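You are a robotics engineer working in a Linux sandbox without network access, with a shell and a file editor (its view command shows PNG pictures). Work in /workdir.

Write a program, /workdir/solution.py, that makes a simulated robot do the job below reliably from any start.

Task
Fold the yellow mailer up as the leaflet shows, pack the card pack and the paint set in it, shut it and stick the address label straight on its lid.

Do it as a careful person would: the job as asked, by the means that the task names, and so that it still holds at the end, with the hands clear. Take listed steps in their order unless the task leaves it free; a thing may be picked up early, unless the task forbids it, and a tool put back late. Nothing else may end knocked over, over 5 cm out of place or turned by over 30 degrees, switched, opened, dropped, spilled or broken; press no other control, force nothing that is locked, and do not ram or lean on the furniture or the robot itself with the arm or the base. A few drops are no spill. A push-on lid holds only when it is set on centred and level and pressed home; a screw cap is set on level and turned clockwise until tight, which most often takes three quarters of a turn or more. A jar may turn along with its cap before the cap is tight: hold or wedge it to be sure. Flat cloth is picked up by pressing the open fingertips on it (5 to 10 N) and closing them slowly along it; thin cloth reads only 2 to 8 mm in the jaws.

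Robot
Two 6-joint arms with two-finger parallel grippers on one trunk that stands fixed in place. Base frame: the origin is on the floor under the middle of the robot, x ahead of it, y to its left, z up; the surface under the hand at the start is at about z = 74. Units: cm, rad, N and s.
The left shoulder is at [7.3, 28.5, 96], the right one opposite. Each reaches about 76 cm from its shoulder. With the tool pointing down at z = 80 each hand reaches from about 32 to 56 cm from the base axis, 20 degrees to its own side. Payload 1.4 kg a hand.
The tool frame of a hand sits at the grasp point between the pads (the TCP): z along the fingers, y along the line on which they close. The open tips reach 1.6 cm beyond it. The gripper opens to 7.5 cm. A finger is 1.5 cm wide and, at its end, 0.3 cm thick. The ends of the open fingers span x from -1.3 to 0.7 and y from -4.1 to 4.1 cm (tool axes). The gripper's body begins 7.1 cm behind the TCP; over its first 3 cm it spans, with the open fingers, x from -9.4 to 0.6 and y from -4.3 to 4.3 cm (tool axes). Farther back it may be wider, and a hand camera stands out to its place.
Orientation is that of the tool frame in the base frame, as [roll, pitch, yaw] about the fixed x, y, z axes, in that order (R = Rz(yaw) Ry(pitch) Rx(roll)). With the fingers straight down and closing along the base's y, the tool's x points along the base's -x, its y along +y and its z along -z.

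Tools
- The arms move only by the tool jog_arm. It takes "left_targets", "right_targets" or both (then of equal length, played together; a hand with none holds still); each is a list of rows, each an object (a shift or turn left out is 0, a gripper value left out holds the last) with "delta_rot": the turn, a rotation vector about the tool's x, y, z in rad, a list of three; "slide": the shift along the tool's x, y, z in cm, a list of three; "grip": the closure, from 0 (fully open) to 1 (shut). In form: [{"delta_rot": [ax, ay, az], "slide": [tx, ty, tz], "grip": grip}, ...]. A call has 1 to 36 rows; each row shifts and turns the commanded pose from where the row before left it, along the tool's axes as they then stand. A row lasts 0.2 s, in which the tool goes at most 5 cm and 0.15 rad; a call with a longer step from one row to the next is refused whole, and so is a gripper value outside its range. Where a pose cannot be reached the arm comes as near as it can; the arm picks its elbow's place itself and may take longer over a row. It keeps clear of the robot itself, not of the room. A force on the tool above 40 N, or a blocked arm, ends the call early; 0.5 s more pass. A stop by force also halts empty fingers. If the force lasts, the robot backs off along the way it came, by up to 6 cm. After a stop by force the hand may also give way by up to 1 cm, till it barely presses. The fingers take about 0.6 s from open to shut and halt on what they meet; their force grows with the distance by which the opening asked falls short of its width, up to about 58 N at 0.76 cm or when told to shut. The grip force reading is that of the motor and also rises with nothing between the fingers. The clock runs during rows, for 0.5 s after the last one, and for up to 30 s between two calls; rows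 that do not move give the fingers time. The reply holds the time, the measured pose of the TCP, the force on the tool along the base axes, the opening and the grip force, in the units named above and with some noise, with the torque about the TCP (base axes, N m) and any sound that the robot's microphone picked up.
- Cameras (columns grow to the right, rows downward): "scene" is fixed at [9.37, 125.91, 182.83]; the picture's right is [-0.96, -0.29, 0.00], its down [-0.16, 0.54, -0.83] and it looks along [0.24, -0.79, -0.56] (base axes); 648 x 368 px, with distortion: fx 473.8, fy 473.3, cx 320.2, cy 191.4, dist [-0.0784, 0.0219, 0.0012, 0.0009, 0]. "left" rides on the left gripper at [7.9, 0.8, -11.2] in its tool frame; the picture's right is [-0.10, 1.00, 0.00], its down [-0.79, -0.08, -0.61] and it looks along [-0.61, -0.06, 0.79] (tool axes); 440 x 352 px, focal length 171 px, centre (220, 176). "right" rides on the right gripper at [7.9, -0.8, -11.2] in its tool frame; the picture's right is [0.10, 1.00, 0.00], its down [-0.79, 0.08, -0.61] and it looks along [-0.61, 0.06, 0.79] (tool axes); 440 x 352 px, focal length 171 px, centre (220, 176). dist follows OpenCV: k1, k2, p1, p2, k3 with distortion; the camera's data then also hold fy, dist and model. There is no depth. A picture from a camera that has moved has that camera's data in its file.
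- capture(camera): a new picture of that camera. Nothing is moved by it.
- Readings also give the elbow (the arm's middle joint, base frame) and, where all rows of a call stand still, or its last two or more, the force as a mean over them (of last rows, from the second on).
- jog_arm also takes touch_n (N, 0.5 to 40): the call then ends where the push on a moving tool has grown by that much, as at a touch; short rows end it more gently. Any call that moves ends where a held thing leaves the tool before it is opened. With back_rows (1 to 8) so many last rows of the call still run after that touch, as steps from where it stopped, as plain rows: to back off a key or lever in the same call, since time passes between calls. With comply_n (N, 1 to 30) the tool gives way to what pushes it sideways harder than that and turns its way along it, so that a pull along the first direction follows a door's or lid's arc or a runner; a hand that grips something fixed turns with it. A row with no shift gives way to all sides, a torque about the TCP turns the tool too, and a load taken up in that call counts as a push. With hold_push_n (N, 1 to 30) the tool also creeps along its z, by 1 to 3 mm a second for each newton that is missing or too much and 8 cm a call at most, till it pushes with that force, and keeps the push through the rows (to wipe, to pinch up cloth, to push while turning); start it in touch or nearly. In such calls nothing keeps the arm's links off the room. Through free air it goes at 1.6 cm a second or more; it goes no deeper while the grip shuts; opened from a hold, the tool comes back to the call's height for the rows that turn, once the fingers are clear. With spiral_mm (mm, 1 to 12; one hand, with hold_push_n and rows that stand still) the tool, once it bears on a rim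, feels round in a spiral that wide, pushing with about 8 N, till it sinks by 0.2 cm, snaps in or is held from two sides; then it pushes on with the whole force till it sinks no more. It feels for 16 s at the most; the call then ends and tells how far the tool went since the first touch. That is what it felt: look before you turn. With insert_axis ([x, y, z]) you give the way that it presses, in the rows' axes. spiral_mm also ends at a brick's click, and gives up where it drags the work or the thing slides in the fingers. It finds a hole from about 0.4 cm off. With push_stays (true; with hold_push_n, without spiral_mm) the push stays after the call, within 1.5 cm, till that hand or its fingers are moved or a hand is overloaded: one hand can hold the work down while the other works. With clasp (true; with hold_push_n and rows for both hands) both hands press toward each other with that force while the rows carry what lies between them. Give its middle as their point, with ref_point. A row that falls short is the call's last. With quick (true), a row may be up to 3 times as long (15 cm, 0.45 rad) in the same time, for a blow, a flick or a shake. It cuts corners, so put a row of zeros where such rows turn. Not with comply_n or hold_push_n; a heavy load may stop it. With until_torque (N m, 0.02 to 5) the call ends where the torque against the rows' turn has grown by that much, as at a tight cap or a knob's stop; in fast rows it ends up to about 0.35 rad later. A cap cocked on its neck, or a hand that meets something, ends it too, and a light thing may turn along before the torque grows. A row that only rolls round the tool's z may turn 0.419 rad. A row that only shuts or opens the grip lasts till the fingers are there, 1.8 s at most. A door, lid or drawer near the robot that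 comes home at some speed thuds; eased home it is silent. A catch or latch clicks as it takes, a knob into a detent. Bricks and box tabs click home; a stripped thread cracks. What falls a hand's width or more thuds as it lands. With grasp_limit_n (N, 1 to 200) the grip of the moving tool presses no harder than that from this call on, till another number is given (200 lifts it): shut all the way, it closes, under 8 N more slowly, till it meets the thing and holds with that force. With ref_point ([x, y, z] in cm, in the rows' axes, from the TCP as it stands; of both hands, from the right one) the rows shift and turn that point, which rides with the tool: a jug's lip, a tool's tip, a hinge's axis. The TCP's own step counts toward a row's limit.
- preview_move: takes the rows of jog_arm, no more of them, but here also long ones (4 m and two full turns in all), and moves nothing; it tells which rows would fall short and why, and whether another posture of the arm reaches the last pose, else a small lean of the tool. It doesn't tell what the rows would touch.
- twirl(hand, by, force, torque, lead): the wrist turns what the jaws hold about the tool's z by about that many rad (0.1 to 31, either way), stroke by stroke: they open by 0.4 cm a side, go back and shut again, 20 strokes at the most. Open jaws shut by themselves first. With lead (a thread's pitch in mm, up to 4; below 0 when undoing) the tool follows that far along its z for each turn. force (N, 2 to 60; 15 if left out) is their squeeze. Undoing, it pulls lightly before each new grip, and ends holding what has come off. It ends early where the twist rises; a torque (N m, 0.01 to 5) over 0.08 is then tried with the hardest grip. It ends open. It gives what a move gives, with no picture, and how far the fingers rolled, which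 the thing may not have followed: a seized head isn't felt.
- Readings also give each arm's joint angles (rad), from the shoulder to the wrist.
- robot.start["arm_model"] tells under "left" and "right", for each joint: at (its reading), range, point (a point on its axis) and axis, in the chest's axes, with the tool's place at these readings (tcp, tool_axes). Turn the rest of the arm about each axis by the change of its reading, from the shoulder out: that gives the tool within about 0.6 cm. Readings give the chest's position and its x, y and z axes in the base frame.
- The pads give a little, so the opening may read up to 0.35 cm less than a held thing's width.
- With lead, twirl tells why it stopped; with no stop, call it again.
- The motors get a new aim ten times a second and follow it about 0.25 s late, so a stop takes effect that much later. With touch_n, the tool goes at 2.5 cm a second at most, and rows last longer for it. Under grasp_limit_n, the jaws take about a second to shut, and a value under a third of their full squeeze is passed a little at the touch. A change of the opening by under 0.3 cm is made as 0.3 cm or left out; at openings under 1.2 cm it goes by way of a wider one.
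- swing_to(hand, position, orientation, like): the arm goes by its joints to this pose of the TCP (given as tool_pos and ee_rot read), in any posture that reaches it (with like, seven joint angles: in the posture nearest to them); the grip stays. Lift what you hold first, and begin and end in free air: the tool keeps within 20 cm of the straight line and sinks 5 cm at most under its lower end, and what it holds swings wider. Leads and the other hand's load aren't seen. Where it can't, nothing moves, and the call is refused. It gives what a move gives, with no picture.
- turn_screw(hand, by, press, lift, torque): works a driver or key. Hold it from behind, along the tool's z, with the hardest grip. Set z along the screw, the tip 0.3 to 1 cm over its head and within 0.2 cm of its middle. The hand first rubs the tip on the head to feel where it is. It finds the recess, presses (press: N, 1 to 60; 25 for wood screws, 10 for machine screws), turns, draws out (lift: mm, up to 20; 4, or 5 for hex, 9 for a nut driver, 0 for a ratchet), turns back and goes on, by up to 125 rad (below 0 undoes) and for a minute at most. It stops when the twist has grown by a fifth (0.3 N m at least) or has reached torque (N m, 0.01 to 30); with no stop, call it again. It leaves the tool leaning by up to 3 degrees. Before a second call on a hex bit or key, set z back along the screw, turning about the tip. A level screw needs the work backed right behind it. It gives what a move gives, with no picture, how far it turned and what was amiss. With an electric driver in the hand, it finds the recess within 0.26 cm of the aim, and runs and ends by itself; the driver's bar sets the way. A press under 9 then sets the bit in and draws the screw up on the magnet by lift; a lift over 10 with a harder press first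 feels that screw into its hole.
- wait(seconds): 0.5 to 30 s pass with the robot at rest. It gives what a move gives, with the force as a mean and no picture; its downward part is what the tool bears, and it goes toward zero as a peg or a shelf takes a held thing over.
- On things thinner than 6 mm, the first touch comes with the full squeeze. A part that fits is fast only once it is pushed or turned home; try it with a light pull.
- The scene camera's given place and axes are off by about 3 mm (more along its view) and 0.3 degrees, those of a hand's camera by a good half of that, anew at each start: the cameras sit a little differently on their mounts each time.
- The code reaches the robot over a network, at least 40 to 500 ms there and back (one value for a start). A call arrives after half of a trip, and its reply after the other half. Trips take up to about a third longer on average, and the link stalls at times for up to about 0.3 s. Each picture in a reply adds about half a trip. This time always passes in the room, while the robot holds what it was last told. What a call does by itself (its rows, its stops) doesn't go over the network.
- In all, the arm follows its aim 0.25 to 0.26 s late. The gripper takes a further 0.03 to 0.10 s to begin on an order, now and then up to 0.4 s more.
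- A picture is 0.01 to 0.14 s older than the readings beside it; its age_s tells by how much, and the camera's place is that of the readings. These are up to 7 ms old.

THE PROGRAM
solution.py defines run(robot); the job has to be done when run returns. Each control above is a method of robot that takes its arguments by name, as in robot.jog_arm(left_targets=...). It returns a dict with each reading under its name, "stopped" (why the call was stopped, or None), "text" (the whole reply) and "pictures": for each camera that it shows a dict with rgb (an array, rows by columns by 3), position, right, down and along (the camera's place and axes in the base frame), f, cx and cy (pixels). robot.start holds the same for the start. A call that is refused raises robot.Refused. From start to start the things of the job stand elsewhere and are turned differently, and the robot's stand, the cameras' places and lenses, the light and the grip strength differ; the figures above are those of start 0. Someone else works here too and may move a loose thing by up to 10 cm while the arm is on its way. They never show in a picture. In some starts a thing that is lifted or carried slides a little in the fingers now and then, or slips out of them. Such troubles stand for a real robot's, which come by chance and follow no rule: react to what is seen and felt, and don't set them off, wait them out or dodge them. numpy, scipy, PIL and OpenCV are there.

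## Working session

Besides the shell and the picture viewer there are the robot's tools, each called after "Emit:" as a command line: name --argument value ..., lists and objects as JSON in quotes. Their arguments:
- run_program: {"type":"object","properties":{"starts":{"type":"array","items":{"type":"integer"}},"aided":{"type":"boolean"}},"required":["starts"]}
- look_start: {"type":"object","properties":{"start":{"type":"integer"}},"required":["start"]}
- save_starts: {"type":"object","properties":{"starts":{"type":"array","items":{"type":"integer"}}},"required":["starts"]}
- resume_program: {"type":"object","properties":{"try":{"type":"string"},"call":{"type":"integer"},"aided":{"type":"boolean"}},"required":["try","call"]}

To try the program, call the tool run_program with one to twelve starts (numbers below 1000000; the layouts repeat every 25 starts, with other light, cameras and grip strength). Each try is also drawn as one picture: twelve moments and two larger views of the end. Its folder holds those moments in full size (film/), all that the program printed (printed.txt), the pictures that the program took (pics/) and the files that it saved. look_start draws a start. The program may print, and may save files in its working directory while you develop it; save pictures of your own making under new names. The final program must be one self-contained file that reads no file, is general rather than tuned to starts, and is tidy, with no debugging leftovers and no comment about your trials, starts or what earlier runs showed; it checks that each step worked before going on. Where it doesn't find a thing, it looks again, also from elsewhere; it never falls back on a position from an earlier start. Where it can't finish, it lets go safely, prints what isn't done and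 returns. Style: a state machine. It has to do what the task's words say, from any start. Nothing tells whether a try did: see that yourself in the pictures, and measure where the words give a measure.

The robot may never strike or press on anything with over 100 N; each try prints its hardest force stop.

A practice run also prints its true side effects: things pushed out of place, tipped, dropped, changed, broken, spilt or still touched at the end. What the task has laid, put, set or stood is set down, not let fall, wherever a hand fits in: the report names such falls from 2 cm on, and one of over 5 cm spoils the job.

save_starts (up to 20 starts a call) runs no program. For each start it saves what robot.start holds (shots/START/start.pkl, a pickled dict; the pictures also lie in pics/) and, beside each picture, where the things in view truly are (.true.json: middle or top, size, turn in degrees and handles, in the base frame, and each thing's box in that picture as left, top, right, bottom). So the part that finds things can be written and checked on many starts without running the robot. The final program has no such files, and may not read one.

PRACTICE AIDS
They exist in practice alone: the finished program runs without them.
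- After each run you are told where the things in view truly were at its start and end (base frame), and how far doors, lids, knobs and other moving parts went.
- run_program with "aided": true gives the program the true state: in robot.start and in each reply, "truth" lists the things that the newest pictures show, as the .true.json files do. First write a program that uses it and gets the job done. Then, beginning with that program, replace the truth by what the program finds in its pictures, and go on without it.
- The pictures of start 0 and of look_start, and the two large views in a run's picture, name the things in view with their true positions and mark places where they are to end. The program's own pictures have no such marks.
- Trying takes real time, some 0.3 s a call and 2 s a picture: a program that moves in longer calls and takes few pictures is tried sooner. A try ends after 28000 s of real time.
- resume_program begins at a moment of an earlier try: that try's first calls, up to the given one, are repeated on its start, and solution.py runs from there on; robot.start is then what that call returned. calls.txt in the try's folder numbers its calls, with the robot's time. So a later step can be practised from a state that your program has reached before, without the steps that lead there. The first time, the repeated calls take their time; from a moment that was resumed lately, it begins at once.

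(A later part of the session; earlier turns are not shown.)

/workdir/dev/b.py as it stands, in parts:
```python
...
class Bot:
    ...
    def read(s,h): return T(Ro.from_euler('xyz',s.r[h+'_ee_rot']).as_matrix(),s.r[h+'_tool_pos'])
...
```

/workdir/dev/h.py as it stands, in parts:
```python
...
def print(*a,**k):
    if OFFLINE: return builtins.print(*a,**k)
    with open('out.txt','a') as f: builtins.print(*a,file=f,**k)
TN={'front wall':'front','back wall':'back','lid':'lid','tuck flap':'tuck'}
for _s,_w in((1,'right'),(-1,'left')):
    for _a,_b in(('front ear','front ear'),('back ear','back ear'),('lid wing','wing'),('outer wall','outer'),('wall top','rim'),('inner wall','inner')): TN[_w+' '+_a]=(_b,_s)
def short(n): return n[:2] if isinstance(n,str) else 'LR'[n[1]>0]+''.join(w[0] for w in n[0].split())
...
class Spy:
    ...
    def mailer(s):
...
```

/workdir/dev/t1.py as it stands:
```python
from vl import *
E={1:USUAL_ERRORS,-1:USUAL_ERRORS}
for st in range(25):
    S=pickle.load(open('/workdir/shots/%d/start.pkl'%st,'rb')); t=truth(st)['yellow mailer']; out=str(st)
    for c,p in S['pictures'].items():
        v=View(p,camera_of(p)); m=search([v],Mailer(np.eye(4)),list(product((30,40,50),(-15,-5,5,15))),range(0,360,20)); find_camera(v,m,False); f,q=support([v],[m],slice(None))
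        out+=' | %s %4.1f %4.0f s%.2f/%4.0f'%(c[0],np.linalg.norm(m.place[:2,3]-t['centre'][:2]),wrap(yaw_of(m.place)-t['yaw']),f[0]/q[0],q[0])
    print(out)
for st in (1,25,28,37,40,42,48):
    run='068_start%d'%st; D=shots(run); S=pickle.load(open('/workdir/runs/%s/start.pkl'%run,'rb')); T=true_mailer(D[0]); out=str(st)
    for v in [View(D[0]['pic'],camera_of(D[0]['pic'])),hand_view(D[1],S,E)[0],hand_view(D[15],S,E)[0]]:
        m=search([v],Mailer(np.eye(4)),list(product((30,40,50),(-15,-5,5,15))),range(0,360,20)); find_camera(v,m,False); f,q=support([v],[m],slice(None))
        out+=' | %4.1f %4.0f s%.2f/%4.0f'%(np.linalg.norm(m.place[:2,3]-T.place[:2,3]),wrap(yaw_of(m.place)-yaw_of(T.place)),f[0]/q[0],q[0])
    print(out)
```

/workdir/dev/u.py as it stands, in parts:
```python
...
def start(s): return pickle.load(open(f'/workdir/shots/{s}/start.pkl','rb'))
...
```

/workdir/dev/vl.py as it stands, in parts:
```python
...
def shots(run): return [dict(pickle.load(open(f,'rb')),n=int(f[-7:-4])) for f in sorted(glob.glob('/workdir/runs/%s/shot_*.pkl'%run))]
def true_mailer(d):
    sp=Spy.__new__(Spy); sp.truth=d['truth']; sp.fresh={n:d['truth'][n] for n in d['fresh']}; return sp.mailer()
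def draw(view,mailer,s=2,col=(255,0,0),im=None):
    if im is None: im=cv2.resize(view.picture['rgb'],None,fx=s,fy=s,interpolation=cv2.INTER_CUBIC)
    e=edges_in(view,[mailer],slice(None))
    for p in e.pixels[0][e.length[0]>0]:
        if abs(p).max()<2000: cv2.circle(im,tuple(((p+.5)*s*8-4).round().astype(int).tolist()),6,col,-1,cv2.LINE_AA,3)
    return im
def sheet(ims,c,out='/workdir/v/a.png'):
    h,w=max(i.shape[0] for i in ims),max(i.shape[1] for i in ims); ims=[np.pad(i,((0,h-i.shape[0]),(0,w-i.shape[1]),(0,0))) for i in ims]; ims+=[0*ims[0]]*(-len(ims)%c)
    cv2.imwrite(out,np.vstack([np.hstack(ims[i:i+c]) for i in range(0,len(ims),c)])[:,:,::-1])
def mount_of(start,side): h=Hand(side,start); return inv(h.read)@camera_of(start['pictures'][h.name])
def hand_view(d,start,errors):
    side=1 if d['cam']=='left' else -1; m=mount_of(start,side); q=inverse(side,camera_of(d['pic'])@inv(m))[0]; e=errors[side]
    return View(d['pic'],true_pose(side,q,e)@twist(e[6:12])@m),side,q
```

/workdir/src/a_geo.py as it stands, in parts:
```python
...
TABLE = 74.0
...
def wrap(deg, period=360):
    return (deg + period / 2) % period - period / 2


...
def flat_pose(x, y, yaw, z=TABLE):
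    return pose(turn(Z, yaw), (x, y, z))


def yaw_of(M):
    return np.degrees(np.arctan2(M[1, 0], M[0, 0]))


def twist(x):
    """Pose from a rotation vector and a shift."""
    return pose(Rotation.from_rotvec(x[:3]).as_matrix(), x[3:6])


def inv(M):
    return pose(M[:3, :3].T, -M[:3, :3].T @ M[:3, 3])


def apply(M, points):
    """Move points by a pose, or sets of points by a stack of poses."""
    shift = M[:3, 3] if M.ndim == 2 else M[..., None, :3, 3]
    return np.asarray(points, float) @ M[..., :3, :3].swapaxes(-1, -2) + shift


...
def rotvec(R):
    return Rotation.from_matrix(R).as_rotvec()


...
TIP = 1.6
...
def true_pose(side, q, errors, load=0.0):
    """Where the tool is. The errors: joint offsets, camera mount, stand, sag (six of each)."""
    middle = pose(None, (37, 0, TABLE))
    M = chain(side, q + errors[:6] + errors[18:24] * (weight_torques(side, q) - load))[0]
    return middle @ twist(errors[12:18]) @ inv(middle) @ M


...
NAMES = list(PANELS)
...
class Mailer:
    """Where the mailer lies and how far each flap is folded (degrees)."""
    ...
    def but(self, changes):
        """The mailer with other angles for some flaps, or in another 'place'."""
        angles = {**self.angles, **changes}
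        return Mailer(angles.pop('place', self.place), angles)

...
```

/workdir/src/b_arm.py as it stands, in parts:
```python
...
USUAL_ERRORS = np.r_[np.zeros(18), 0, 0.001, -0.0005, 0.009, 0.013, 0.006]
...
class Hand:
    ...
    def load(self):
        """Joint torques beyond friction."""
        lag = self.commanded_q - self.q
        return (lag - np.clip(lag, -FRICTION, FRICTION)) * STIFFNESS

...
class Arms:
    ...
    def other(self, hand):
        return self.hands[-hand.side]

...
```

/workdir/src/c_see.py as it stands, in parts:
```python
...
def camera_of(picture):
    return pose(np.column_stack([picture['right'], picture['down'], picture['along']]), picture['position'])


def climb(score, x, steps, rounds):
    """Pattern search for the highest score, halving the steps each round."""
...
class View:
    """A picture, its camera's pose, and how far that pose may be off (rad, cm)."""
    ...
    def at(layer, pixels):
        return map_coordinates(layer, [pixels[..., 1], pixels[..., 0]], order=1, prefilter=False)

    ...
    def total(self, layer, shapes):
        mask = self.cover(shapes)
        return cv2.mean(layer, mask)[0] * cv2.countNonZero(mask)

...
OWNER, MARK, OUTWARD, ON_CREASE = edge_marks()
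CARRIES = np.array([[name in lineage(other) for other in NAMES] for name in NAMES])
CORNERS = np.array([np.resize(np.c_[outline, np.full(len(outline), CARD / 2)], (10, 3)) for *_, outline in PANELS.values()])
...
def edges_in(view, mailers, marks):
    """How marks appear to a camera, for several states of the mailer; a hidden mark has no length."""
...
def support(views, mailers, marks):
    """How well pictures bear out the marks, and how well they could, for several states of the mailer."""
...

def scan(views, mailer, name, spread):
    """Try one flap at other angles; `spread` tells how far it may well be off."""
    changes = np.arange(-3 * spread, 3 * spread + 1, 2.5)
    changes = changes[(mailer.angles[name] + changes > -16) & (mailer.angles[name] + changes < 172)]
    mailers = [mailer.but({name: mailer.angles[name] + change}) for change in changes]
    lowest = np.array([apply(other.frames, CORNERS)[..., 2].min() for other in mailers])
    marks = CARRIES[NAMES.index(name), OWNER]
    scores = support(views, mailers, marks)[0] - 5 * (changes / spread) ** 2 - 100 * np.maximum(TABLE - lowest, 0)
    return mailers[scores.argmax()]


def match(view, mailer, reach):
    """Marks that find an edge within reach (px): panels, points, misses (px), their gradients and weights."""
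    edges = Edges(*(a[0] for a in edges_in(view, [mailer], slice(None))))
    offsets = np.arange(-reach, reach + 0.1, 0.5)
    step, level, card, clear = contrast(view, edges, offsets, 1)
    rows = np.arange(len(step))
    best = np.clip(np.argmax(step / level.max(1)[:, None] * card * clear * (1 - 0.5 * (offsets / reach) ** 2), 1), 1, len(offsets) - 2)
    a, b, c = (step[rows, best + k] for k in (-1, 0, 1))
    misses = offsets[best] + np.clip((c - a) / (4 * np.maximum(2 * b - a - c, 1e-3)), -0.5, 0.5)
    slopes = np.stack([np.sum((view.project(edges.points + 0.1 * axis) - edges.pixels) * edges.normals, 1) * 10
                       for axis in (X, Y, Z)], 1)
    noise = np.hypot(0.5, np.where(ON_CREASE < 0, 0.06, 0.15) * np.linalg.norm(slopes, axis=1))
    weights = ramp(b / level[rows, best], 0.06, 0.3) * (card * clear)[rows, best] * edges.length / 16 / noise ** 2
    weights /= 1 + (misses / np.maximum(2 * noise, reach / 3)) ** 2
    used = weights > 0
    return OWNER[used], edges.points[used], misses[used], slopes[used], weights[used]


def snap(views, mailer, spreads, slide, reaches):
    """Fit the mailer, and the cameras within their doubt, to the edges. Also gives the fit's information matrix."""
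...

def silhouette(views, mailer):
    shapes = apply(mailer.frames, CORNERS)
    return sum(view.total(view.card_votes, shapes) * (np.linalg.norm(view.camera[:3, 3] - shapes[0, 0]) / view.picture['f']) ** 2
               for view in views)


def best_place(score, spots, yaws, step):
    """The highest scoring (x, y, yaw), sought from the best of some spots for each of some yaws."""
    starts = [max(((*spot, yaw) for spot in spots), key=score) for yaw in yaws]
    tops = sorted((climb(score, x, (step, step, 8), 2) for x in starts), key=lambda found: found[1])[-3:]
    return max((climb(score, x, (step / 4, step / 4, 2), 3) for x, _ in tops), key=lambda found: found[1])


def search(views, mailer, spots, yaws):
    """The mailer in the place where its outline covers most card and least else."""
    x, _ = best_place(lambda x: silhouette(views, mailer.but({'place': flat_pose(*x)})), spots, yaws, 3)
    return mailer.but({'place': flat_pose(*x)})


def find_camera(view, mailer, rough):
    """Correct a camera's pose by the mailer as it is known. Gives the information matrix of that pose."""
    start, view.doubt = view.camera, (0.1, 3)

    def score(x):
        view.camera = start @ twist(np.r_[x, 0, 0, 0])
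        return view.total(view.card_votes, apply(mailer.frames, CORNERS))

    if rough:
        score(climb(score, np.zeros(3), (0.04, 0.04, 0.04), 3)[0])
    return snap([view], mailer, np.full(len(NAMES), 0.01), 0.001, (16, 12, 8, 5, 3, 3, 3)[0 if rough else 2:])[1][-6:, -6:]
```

```bash
cd /workdir/dev; python3 - <<'EOF'
s=open('/workdir/src/c_see.py').read()
a=s.index('def silhouette('); b=s.index('def best_place')
s=s[:a]+'''def silhouette(views, mailer):
    shapes = apply(mailer.frames, CORNERS)
    return sum(view.total(view.card_votes, shapes) for view in views)


'''+s[b:]
open('/workdir/src/c_see.py','w').write(s)
EOF
(ulimit -v 3000000; time python3 t1.py 2>&1 | tail -38)
```

```text
0 | s  1.6   -1 s0.31/ 396 | r  1.3    5 s0.65/ 762 | l  1.0   -2 s0.36/ 582
1 | s  0.4    0 s0.45/ 517 | r  1.2   -2 s0.51/ 692 | l  1.2   -6 s0.62/ 855
2 | s  0.6   -0 s0.44/ 676 | r  0.8    0 s0.32/ 625 | l  2.3   -4 s0.02/ 566
3 | s  0.9    0 s0.58/ 574 | r  1.5    2 s0.37/ 769 | l  4.3    5 s-0.17/ 426
4 | s  0.7   -1 s0.62/ 494 | r  0.8    3 s0.70/ 854 | l  3.3    2 s0.58/ 738
5 | s  0.5    0 s0.61/ 272 | r  1.6    0 s0.52/ 391 | l  1.9    2 s0.57/ 676
6 | s  0.7   -1 s0.47/ 469 | r  2.0    1 s0.49/ 693 | l  2.6   -2 s0.51/ 615
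7 | s  0.6   -1 s0.51/ 510 | r  1.0    0 s0.46/ 647 | l  1.9   -1 s0.60/ 679
8 | s  0.7    0 s0.28/ 571 | r  0.5   -1 s0.37/ 814 | l  1.2    4 s0.35/ 807
9 | s  0.5    0 s0.56/ 518 | r  1.0   -4 s0.65/ 660 | l  1.7   -3 s0.56/ 557
10 | s  0.6    0 s0.37/ 463 | r  1.4   -2 s0.48/ 422 | l  3.1    4 s0.62/ 599
11 | s  0.2   -0 s0.58/ 468 | r  1.8   -4 s0.68/ 526 | l  1.9    4 s0.53/ 546
12 | s  0.3   -0 s0.58/ 692 | r  1.3    2 s0.29/ 617 | l  0.9    0 s0.56/ 755
13 | s  0.1    0 s0.59/ 637 | r  1.2   -4 s0.56/ 662 | l  1.4   -1 s0.71/ 506
14 | s  0.8   -1 s0.44/ 524 | r  4.0    0 s0.08/ 268 | l  0.8    4 s0.16/ 517
15 | s  0.6    1 s0.50/ 547 | r  1.1    1 s0.59/ 879 | l  0.4   -0 s0.66/ 704
16 | s  0.5    0 s0.24/ 414 | r  1.3    3 s0.52/ 723 | l  2.1    0 s0.43/ 631
17 | s  0.4   -1 s0.51/ 515 | r  4.5   -3 s0.22/ 390 | l  0.9   -2 s0.50/ 864
18 | s  0.5    0 s0.65/ 633 | r  1.2    2 s0.66/ 548 | l  2.2    2 s0.55/ 457
19 | s  0.7    0 s0.33/ 437 | r  2.3   -3 s0.49/ 744 | l  1.4   -2 s0.44/ 810
20 | s  1.1    1 s0.57/ 466 | r  1.4   -2 s-0.15/ 425 | l  1.8    2 s0.04/ 385
21 | s  0.9    0 s0.56/ 496 | r  0.5    1 s0.69/ 322 | l  0.8    1 s0.42/ 757
22 | s  0.6   -1 s0.26/ 394 | r  1.1   -3 s0.55/ 726 | l  1.4   -3 s0.51/ 545
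23 | s  0.6    0 s0.59/ 529 | r  1.7    1 s0.67/ 596 | l  2.0    1 s0.64/ 837
24 | s  0.2    0 s0.65/ 447 | r  2.5    0 s0.65/ 628 | l  1.8   -4 s0.52/ 693
1 |  0.5   -2 s0.55/ 470 |  2.3   -4 s0.57/ 545 |  1.1   -1 s0.50/ 473
25 |  0.4    0 s0.36/ 346 |  1.5   -4 s0.37/ 402 |  1.2    5 s0.39/ 605
28 |  1.2   -0 s0.46/ 395 |  2.6    7 s0.43/ 490 |  1.4    3 s0.53/ 654
37 |  0.7   -0 s0.69/ 507 |  0.3    1 s0.64/ 655 |  1.4    1 s0.50/ 562
40 |  1.1    1 s0.64/ 357 |  0.0   -0 s0.57/ 502 |  1.0   -1 s0.56/ 576
42 |  0.4    0 s0.63/ 460 |  0.8   -2 s0.54/ 602 |  1.5   -3 s0.45/ 366
48 |  1.1   -1 s0.78/ 325 |  0.9    3 s0.62/ 549 |  1.6    2 s0.66/ 623
real	0m32.652s
user	0m32.438s
sys	0m0.175s
```

```bash
cd /workdir/dev; cat >> ../src/c_see.py <<'EOF'


# ---------------------------------------------------------------- calibrating the arms

# A hand's joints, and its camera's mount, pose in the mailer's frame and that pose's weights.
Sighting = namedtuple('Sighting', 'side q mount camera weights')
ERROR_SPREADS = np.r_[[0.05] * 6, [0.003] * 3, [0.15] * 3, [0.01] * 3, [0.4] * 3, 0.001, 0.001, 0.001, 0.003, 0.004, 0.003]


def camera_pose(side, q, errors, mount, load=0.0):
    return true_pose(side, q, errors, load) @ twist(errors[6:12]) @ mount


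def sighting(side, q, mount, view, mailer, rough):
    """What a view of the flat mailer tells about a camera, or None if it does not fit."""
    information = find_camera(view, mailer, rough)
    found, possible = support([view], [mailer], slice(None))
    if found[0] < max(0.25 * possible[0], 80):
        return None
    spread = np.linalg.inv(information) + np.diag(np.repeat((0.002, 0.03), 3) ** 2)
    return Sighting(side, q, mount, inv(mailer.place) @ view.camera, np.linalg.cholesky(np.linalg.inv(spread)).T)


def fit_errors(sightings, place, errors):
    """The mailer's place and both arms' errors that explain the sightings, and how badly each of them fits."""
    spreads = np.tile(ERROR_SPREADS, 2)

    def unpack(x):
        return flat_pose(*x[:3]), dict(zip((1, -1), USUAL_ERRORS + (x[3:] * spreads).reshape(2, -1)))

    def misses(x):
        place, errors = unpack(x)
        gaps = np.array([inv(place @ s.camera) @ camera_pose(s.side, s.q, errors[s.side], s.mount) for s in sightings])
        gaps = np.c_[rotvec(gaps[:, :3, :3]), gaps[:, :3, 3]]
        return np.r_[np.einsum('nij,nj->ni', [s.weights for s in sightings], gaps).ravel(), x[3:]]

    x = np.r_[place[:2, 3], yaw_of(place), np.ravel([errors[side] - USUAL_ERRORS for side in (1, -1)]) / spreads]
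    fit = least_squares(misses, x, loss='soft_l1', f_scale=2, max_nfev=12)
    return *unpack(fit.x), np.sqrt(np.mean(fit.fun[:-len(spreads)].reshape(-1, 6) ** 2, 1))
EOF
cat > t2.py <<'EOF'
from vl import *
out={}
for st in (1,25,28,37,40,42,48):
    run='068_start%d'%st; D=shots(run); S=pickle.load(open('/workdir/runs/%s/start.pkl'%run,'rb')); E={1:USUAL_ERRORS,-1:USUAL_ERRORS}; T=true_mailer(D[0])
    m=search([View(p,camera_of(p)) for p in S['pictures'].values()],Mailer(np.eye(4)),list(product((30,40,50),(-15,-5,5,15))),range(0,360,20))
    H=[d for d in D if d['cam']!='scene']; t=time.time()
    for rough in (True,False):
        Sg=[]
        for d in H:
            v,side,q=hand_view(d,S,E); Sg.append(sighting(side,q,mount_of(S,side),v,m,rough))
        bad=[i for i,s in enumerate(Sg) if s is None]; Sg=[s for s in Sg if s]; P,E,res=fit_errors(Sg,m.place,E); m=Mailer(P)
    print(st,'%.0fs'%(time.time()-t),'place',(P[:2,3]-T.place[:2,3]).round(1),round(wrap(yaw_of(P)-yaw_of(T.place)),1),'bad',bad,'res',res.round(1))
    tips=[]
    for s in Sg:
        A=P@s.camera@inv(twist(E[s.side][6:12])@s.mount); B=true_pose(s.side,s.q,E[s.side]); tips.append(apply(A,TIP*Z)-apply(B,TIP*Z))
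    print('   tip rms',np.sqrt((np.array(tips)**2).mean(0)))
    for s in (1,-1): print('   ',np.degrees(E[s][:9]).round(1),E[s][9:12],(E[s][18:]*1000).round(1))
    # half/half
    Es=[fit_errors(Sg[k::2],P,E) for k in (0,1)]; dd=[]
    for s in Sg:
        a,b=[apply(inv(p)@true_pose(s.side,s.q,e[s.side]),TIP*Z) for p,e,_ in Es]; dd.append(a-b)
    print('   half-half',np.sqrt((np.array(dd)**2).mean(0))); out[st]=(P,E)
pickle.dump(out,open('cal68.pkl','wb'))
EOF
(ulimit -v 3000000; time python3 t2.py 2>&1 | tail -38)
```

```text
1 7s place [-0.2 -1. ] -1.4 bad [] res [0.6 0.8 0.5 0.4 0.9 0.6 0.3 1.4 0.4 0.8 0.8 0.6 0.4 0.4 0.3 0.7 0.9 0.4 0.6 0.8 0.4 0.6 0.9 0.9 0.5 0.6 0.3 0.6]
   tip rms [0.06 0.06 0.07]
    [ 0.8 -0.7  0.4 -2.2 -1.7  4.3 -0.   0.1 -0. ] [ 0.09  0.02 -0.04] [ 0.   1.1  0.1  7.9 13.3  6.1]
    [-1.6 -0.5  0.9  0.9 -0.1 -1.1  0.1 -0.  -0. ] [0.06 0.04 0.32] [ 0.   1.1 -0.3  7.9 12.4  6. ]
   half-half [0.09 0.08 0.14]
25 8s place [-0.6  0.2] -0.2 bad [] res [0.2 0.3 1.4 0.4 0.9 0.5 0.4 0.5 1.2 0.4 0.9 0.5 0.3 0.7 0.6 0.5 0.7 0.5 0.7 1.  1.  1.  0.8 1.3 0.7 1.2 1.  0.6]
   tip rms [0.09 0.09 0.08]
    [-0.8 -0.   0.8  0.2 -1.8  1.4 -0.1  0.  -0. ] [-0.22  0.02  0.16] [-0.   0.8 -0.4  4.8 14.3  6.1]
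    [-0.4  0.   0.2  1.2 -0.7  4.7  0.1  0.2  0. ] [-0.01  0.01  0.03] [-0.   0.8 -0.7  8.3 12.   6.1]
   half-half [0.09 0.06 0.05]
28 8s place [-0.1 -0.2] -0.9 bad [] res [0.4 0.7 0.8 0.7 0.9 0.5 0.8 1.2 1.2 0.4 0.5 0.5 0.3 0.4 0.5 1.1 0.8 0.6 0.8 0.8 0.9 0.6 0.2 0.9 0.6 0.7 0.7 0.6]
   tip rms [0.06 0.07 0.07]
    [ 1.7 -1.   0.8 -2.6  1.8 -3.9 -0.1 -0.1  0. ] [0.16 0.01 0.07] [-0.   1.1 -0.1  7.1 11.   6.2]
    [-0.2 -1.1  0.3  0.9  1.7  2.8 -0.  -0.   0. ] [-0.24 -0.07  0.36] [ 0.   1.  -0.2  7.9 14.8  5.9]
   half-half [0.17 0.07 0.09]
37 8s place [-0.1  0.4] 0.5 bad [] res [0.6 0.5 0.9 0.4 0.4 0.8 0.4 1.2 0.3 1.1 0.6 0.5 0.3 0.5 0.4 1.1 1.  0.7 0.8 0.6 0.5 0.7 1.  0.7 0.5 0.5 0.6 0.7]
   tip rms [0.09 0.07 0.11]
    [-0.5 -0.7  0.3  0.4  0.6 -0.3  0.1  0.2  0. ] [-0.21 -0.05  0.15] [-0.   1.1 -0.1  8.2 11.3  6.1]
    [ 0.9 -0.3  0.8 -2.1  0.6  0.7  0.1 -0.1 -0. ] [ 0.05  0.03 -0.03] [-0.   1.1 -0.8  6.6 14.4  6. ]
   half-half [0.06 0.08 0.06]
40 7s place [-0.3  0.3] 0.4 bad [1, 9] res [0.5 0.9 0.7 0.9 0.8 0.7 0.5 1.3 1.  0.8 0.4 0.7 0.3 1.3 0.5 0.8 0.9 0.5 0.9 1.  0.5 0.4 1.  1.4 0.6 0.5]
   tip rms [0.07 0.07 0.1 ]
    [-0.6 -1.3  1.4 -0.1 -0.4  0.3 -0.2 -0.1 -0. ] [-0.07  0.04 -0.06] [-0.   1.1 -0.4  6.8 12.3  6.2]
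    [-0.1 -0.3  0.7 -1.5 -1.7 -0.5  0.  -0.1 -0. ] [-0.07  0.13  0.08] [-0.   1.2 -0.1  9.5 13.8  6. ]
   half-half [0.08 0.1  0.15]
42 9s place [0.2 0.7] 1.4 bad [] res [0.4 0.5 0.8 0.8 1.  1.1 0.5 0.4 0.8 1.1 1.2 0.5 0.7 0.5 0.3 0.5 0.7 0.3 0.3 0.6 0.2 0.8 0.3 0.7 0.7 0.6 0.4 0.4]
   tip rms [0.05 0.06 0.08]
    [-1.1 -0.4  0.6 -1.   0.9  2.3  0.   0.  -0. ] [ 0.17 -0.02 -0.17] [-0.   1.1  0.2  7.7 14.2  6.1]
    [ 1.7 -0.9  0.3 -3.1  1.2 -1.5  0.2  0.  -0. ] [-0.09 -0.02  0.16] [-0.   0.9 -0.1  4.9 10.   6.2]
   half-half [0.08 0.05 0.08]
48 8s place [-0.4 -0.8] -1.6 bad [] res [0.3 0.7 0.8 0.6 0.8 0.9 1.4 0.7 1.2 0.7 1.3 0.5 0.4 0.5 0.5 0.5 0.5 0.8 0.7 0.9 0.7 0.7 0.8 1.  1.1 1.  1.  0.7]
   tip rms [0.09 0.09 0.13]
    [ 0.8 -0.2  0.4 -2.  -2.4 -2.3 -0.2 -0.   0. ] [ 0.17  0.01 -0.36] [ 0.   1.1 -0.4  4.8 13.   6. ]
    [-0.3 -0.2  0.6  0.6  3.6  0.7 -0.1 -0.1  0. ] [-0.17  0.02  0.14] [-0.   1.3  0.1  6.5 13.2  6.1]
   half-half [0.12 0.08 0.1 ]
real	1m11.741s
user	1m11.324s
sys	0m0.193s
```

```bash
cd /workdir/dev; python3 - <<'EOF'
s=open('/workdir/src/c_see.py').read()
a=s.index('def find_camera')
s=s[:a]+'''def track(views, mailer, spreads):
    """The mailer as pictures show it, from a guess whose flaps may be off by their spreads (degrees).

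    Also gives how well it fits: about 0.6 when it is right, and under 0.2 when it is not."""
    cameras, fits = [view.camera for view in views], []

    def misplaced(x):
        return mailer.but({'place': mailer.place @ flat_pose(*x, 0)})

    shift = climb(lambda x: silhouette(views, misplaced(x)) - 30 * x @ (x * (1, 1, 0.1)), np.zeros(3), (1, 1, 3), 3)[0]
    for guess in [mailer] + [misplaced(shift)] * int(np.abs(shift * (1, 1, 0.3)).max() > 0.4):
        for view, camera in zip(views, cameras):
            view.camera = camera
        for reaches in ((12, 8, 5), (6, 4)):
            guess = snap(views, guess, spreads, 1.0, reaches)[0]
            for name, spread in zip(NAMES, spreads):
                if spread > 3.5:
                    guess = scan(views, guess, name, spread, mailer.angles[name])
        guess = snap(views, guess, np.minimum(spreads, 5), 0.5, (4, 3, 3))[0]
        found, possible = support(views, [guess], slice(None))
        fits.append((found[0], found[0] / (possible[0] + 60), guess))
    return max(fits, key=lambda fit: fit[0])[:0:-1]


'''+s[a:]
a=s.index('def scan'); b=s.index('def match')
s=s[:a]+'''def scan(views, mailer, name, spread, expected):
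    """Try one flap at angles round the expected one."""
    angles = np.r_[mailer.angles[name], np.arange(max(expected - 3 * spread, -15), min(expected + 3 * spread, 172), 2.5)]
    mailers = [mailer.but({name: angle}) for angle in angles]
    lowest = np.array([apply(other.frames, CORNERS)[..., 2].min() for other in mailers])
    scores = support(views, mailers, CARRIES[NAMES.index(name), OWNER])[0] - 100 * np.maximum(TABLE - lowest, 0)
    return mailers[np.argmax(scores - 4 * ((angles - expected) / spread) ** 2)]


'''+s[b:]
open('/workdir/src/c_see.py','w').write(s)
EOF
cat > t3.py <<'EOF'
from vl import *
S=pickle.load(open('/workdir/runs/068_start1/start.pkl','rb')); P,E=pickle.load(open('cal68.pkl','rb'))[1]; G=P@inv(true_mailer(shots('068_start1')[0]).place)
rng=np.random.default_rng(int(os.environ.get('SEED',0))); ims=[]; errs=[]; t0=time.time(); N=0
D=[(r,d) for r,k in (('036',1),('041',1),('060',1),('063',1),('064',1),('067',4)) for d in shots(r+'_start1')[::k] if d['cam']!='scene']
for r,d in D:
    side=1 if d['cam']=='left' else -1; q,o,load,_=d['hands'][side]; T=true_mailer(d); T=T.but({'place':G@T.place})
    v=View(d['pic'],camera_pose(side,q,E[side],mount_of(S,side),load if np.abs(load).max()>.3 else 0),(.003,.07))
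    sp=np.array([.1 if n=='base' or n[0]=='rim' else 10 if abs(T.angles[n])>4 else 3 for n in NAMES])
    if T.angles['rim',1]>60: sp[[NAMES.index(n) for n in ('front','back',('outer',1),('inner',1),('front ear',1),('back ear',1))]]=1.5
    if T.angles['rim',-1]>60: sp[[NAMES.index(n) for n in (('outer',-1),('inner',-1),('front ear',-1),('back ear',-1))]]=1.5
    m0=Mailer(T.place@flat_pose(*rng.normal(0,.7,2),rng.normal(0,2),0),{n:T.angles[n]+rng.normal(0,.8*s)*(s>3.5) for n,s in zip(NAMES,sp)})
    m,fit=track([v],m0,sp); Dp=inv(T.place)@m.place; N+=1
    e=edges_in(v,[T],slice(None)); L=e.length[0]*v.at(v.clear,e.pixels[0]); fresh=[TN[n[14:]] for n in d['fresh'] if n[14:] in TN]
    bad=' '.join('%s%s %.0f>%.0f(%.0f)'%(short(n),'' if n in fresh else '?',m0.angles[n],m.angles[n],T.angles[n]) for i,n in enumerate(NAMES) if abs(m.angles[n]-T.angles[n])>5 and L[OWNER==i].sum()>40)
    errs.append([*Dp[:2,3],yaw_of(Dp)]); flag=np.abs(Dp[:2,3]).max()>.35 or abs(yaw_of(Dp))>1.5 or bad or fit<.35
    if flag:
        print(r,d['n'],'fit %.2f'%fit,Dp[:2,3].round(1),round(yaw_of(Dp),1),bad); im=draw(v,m,1.3,(255,0,0),draw(v,T,1.3,(0,80,255)))[::-1,::-1][110:].copy(); cv2.putText(im,'%s:%d'%(r,d['n']),(3,14),0,.5,(255,255,255)); ims.append(im)
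print(N,'looks',(time.time()-t0)/N,'median',np.median(errs,0),np.median(np.abs(errs),0)); sheet(ims[:15],3)
EOF
(ulimit -v 3000000; time python3 t3.py 2>&1 | tail -48)
```

```text
036 40 fit 0.56 [-0.  -0.6] -0.2 Rfe -0>6(-0) Ro 1>10(1)
036 108 fit 0.35 [0.2 0.2] 0.0 
036 111 fit 0.43 [-0.5  0.8] 0.8 
036 121 fit 0.49 [-0.2  1.1] 0.2 Ri 66>75(68) Lbe? 60>54(62)
036 149 fit 0.41 [0.2 1.1] -2.1 fr 48>53(59) Lfe 0>-9(0) Li 22>31(24)
036 162 fit 0.54 [0.1 1.2] -0.5 Rbe? 55>52(63) Ri 72>58(67) Li 65>81(69)
036 169 fit 0.47 [ 2.  -2.3] 0.3 fr 67>81(59) Li 73>84(69)
036 174 fit 0.26 [0.1 0.3] -0.1 Li 72>76(69)
036 190 fit 0.24 [ 0.1 -0. ] -0.0 
036 198 fit 0.55 [0.1 0. ] -0.3 Rbe 85>100(89)
041 203 fit 0.37 [-0.   0.2] 0.8 Rfe 86>79(89)
041 207 fit 0.46 [-0.4  0.2] -0.7 
041 218 fit 0.42 [-0.  -0.6] -0.3 fr 60>73(66) Ro 50>54(49) Ri 33>35(43) Lbe 73>69(62)
041 233 fit 0.51 [0.2 0.2] 0.1 Ri 36>33(43)
041 246 fit 0.49 [0.1 0.1] 0.3 Rfe 104>100(89)
041 249 fit 0.47 [0.2 0.1] 0.5 Rfe 95>77(89)
041 260 fit 0.52 [0.2 0.3] -0.3 Li 89>78(69)
041 263 fit 0.46 [ 0.5 -0.1] 0.4 Rfe 83>76(89) Rw? 0>-5(0) Ri 45>36(43)
041 279 fit 0.43 [-0.5  0.1] 0.4 fr? 80>63(83) Rfe? 83>66(89) Lbe 60>55(64)
041 297 fit 0.32 [-0.1 -0.5] -1.0 fr? 78>90(83) ba? 87>87(92) Lbe 67>80(63)
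041 300 fit 0.51 [ 0.3 -1.2] -2.6 fr? 76>100(83) ba? 99>83(92) Ri 132>148(129) Lbe 68>77(63)
041 303 fit 0.50 [0.2 0.1] 0.2 Ri 115>106(128) Lbe? 59>44(63)
041 308 fit 0.56 [-0.1  0.2] 0.5 Ri 118>109(126) Lfe 78>99(94)
041 311 fit 0.49 [0.  0.1] -0.5 Lo 0>12(0) Li 70>49(69)
060 326 fit 0.44 [0.1 0.3] 0.2 Lbe? 56>44(60)
060 334 fit 0.44 [-0.1  0.1] -0.3 Lo 0>11(0) Li 80>50(69)
060 339 fit 0.56 [-0.2  0.2] 0.3 Lfe 98>100(94) Lbe 86>100(94)
060 353 fit 0.42 [0.3 0.1] -0.3 Lfe? 74>87(94)
060 356 fit 0.46 [0.2 0.2] -0.2 Lfe 116>107(94)
060 370 fit 0.31 [0.1 0.5] -0.1 Lfe 92>96(90) Lbe 82>83(90)
063 427 fit 0.33 [-0.1  0.1] 0.1 
063 439 fit 0.00 [-0.4 -0.4] -1.2 
063 450 fit 0.29 [0. 0.] -0.2 
063 472 fit 0.45 [0.8 0.6] -0.2 li -1>-11(-1) Rw 109>99(91) Ro 90>97(90) Ri 94>99(94)
063 477 fit 0.44 [-0.  0.] -0.4 Rw 91>61(91)
063 491 fit 0.47 [-0.2  0.5] 0.3 
063 504 fit 0.56 [0.1 0.1] 0.3 tu 82>53(66) Rw 91>65(90)
063 507 fit 0.49 [ 0.3 -0.4] 0.5 tu 71>73(66) Rw 90>84(90)
064 507 fit 0.53 [0.1 0.7] -0.8 fr 89>84(89)
067 557 fit 0.67 [-0.3 -0. ] 0.3 tu 75>100(88) Lw 103>103(95)
067 571 fit 0.72 [-0.2  0. ] 0.0 tu 95>115(89) Lw 99>88(95)
067 583 fit 0.55 [-0.2  0.2] 1.3 tu 107>124(89) Rw 99>99(89)
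77 looks 0.3070535257265165 median [0.   0.11 0.01] [0.11 0.14 0.26]
real	0m24.477s
user	0m23.369s
sys	0m0.683s
```

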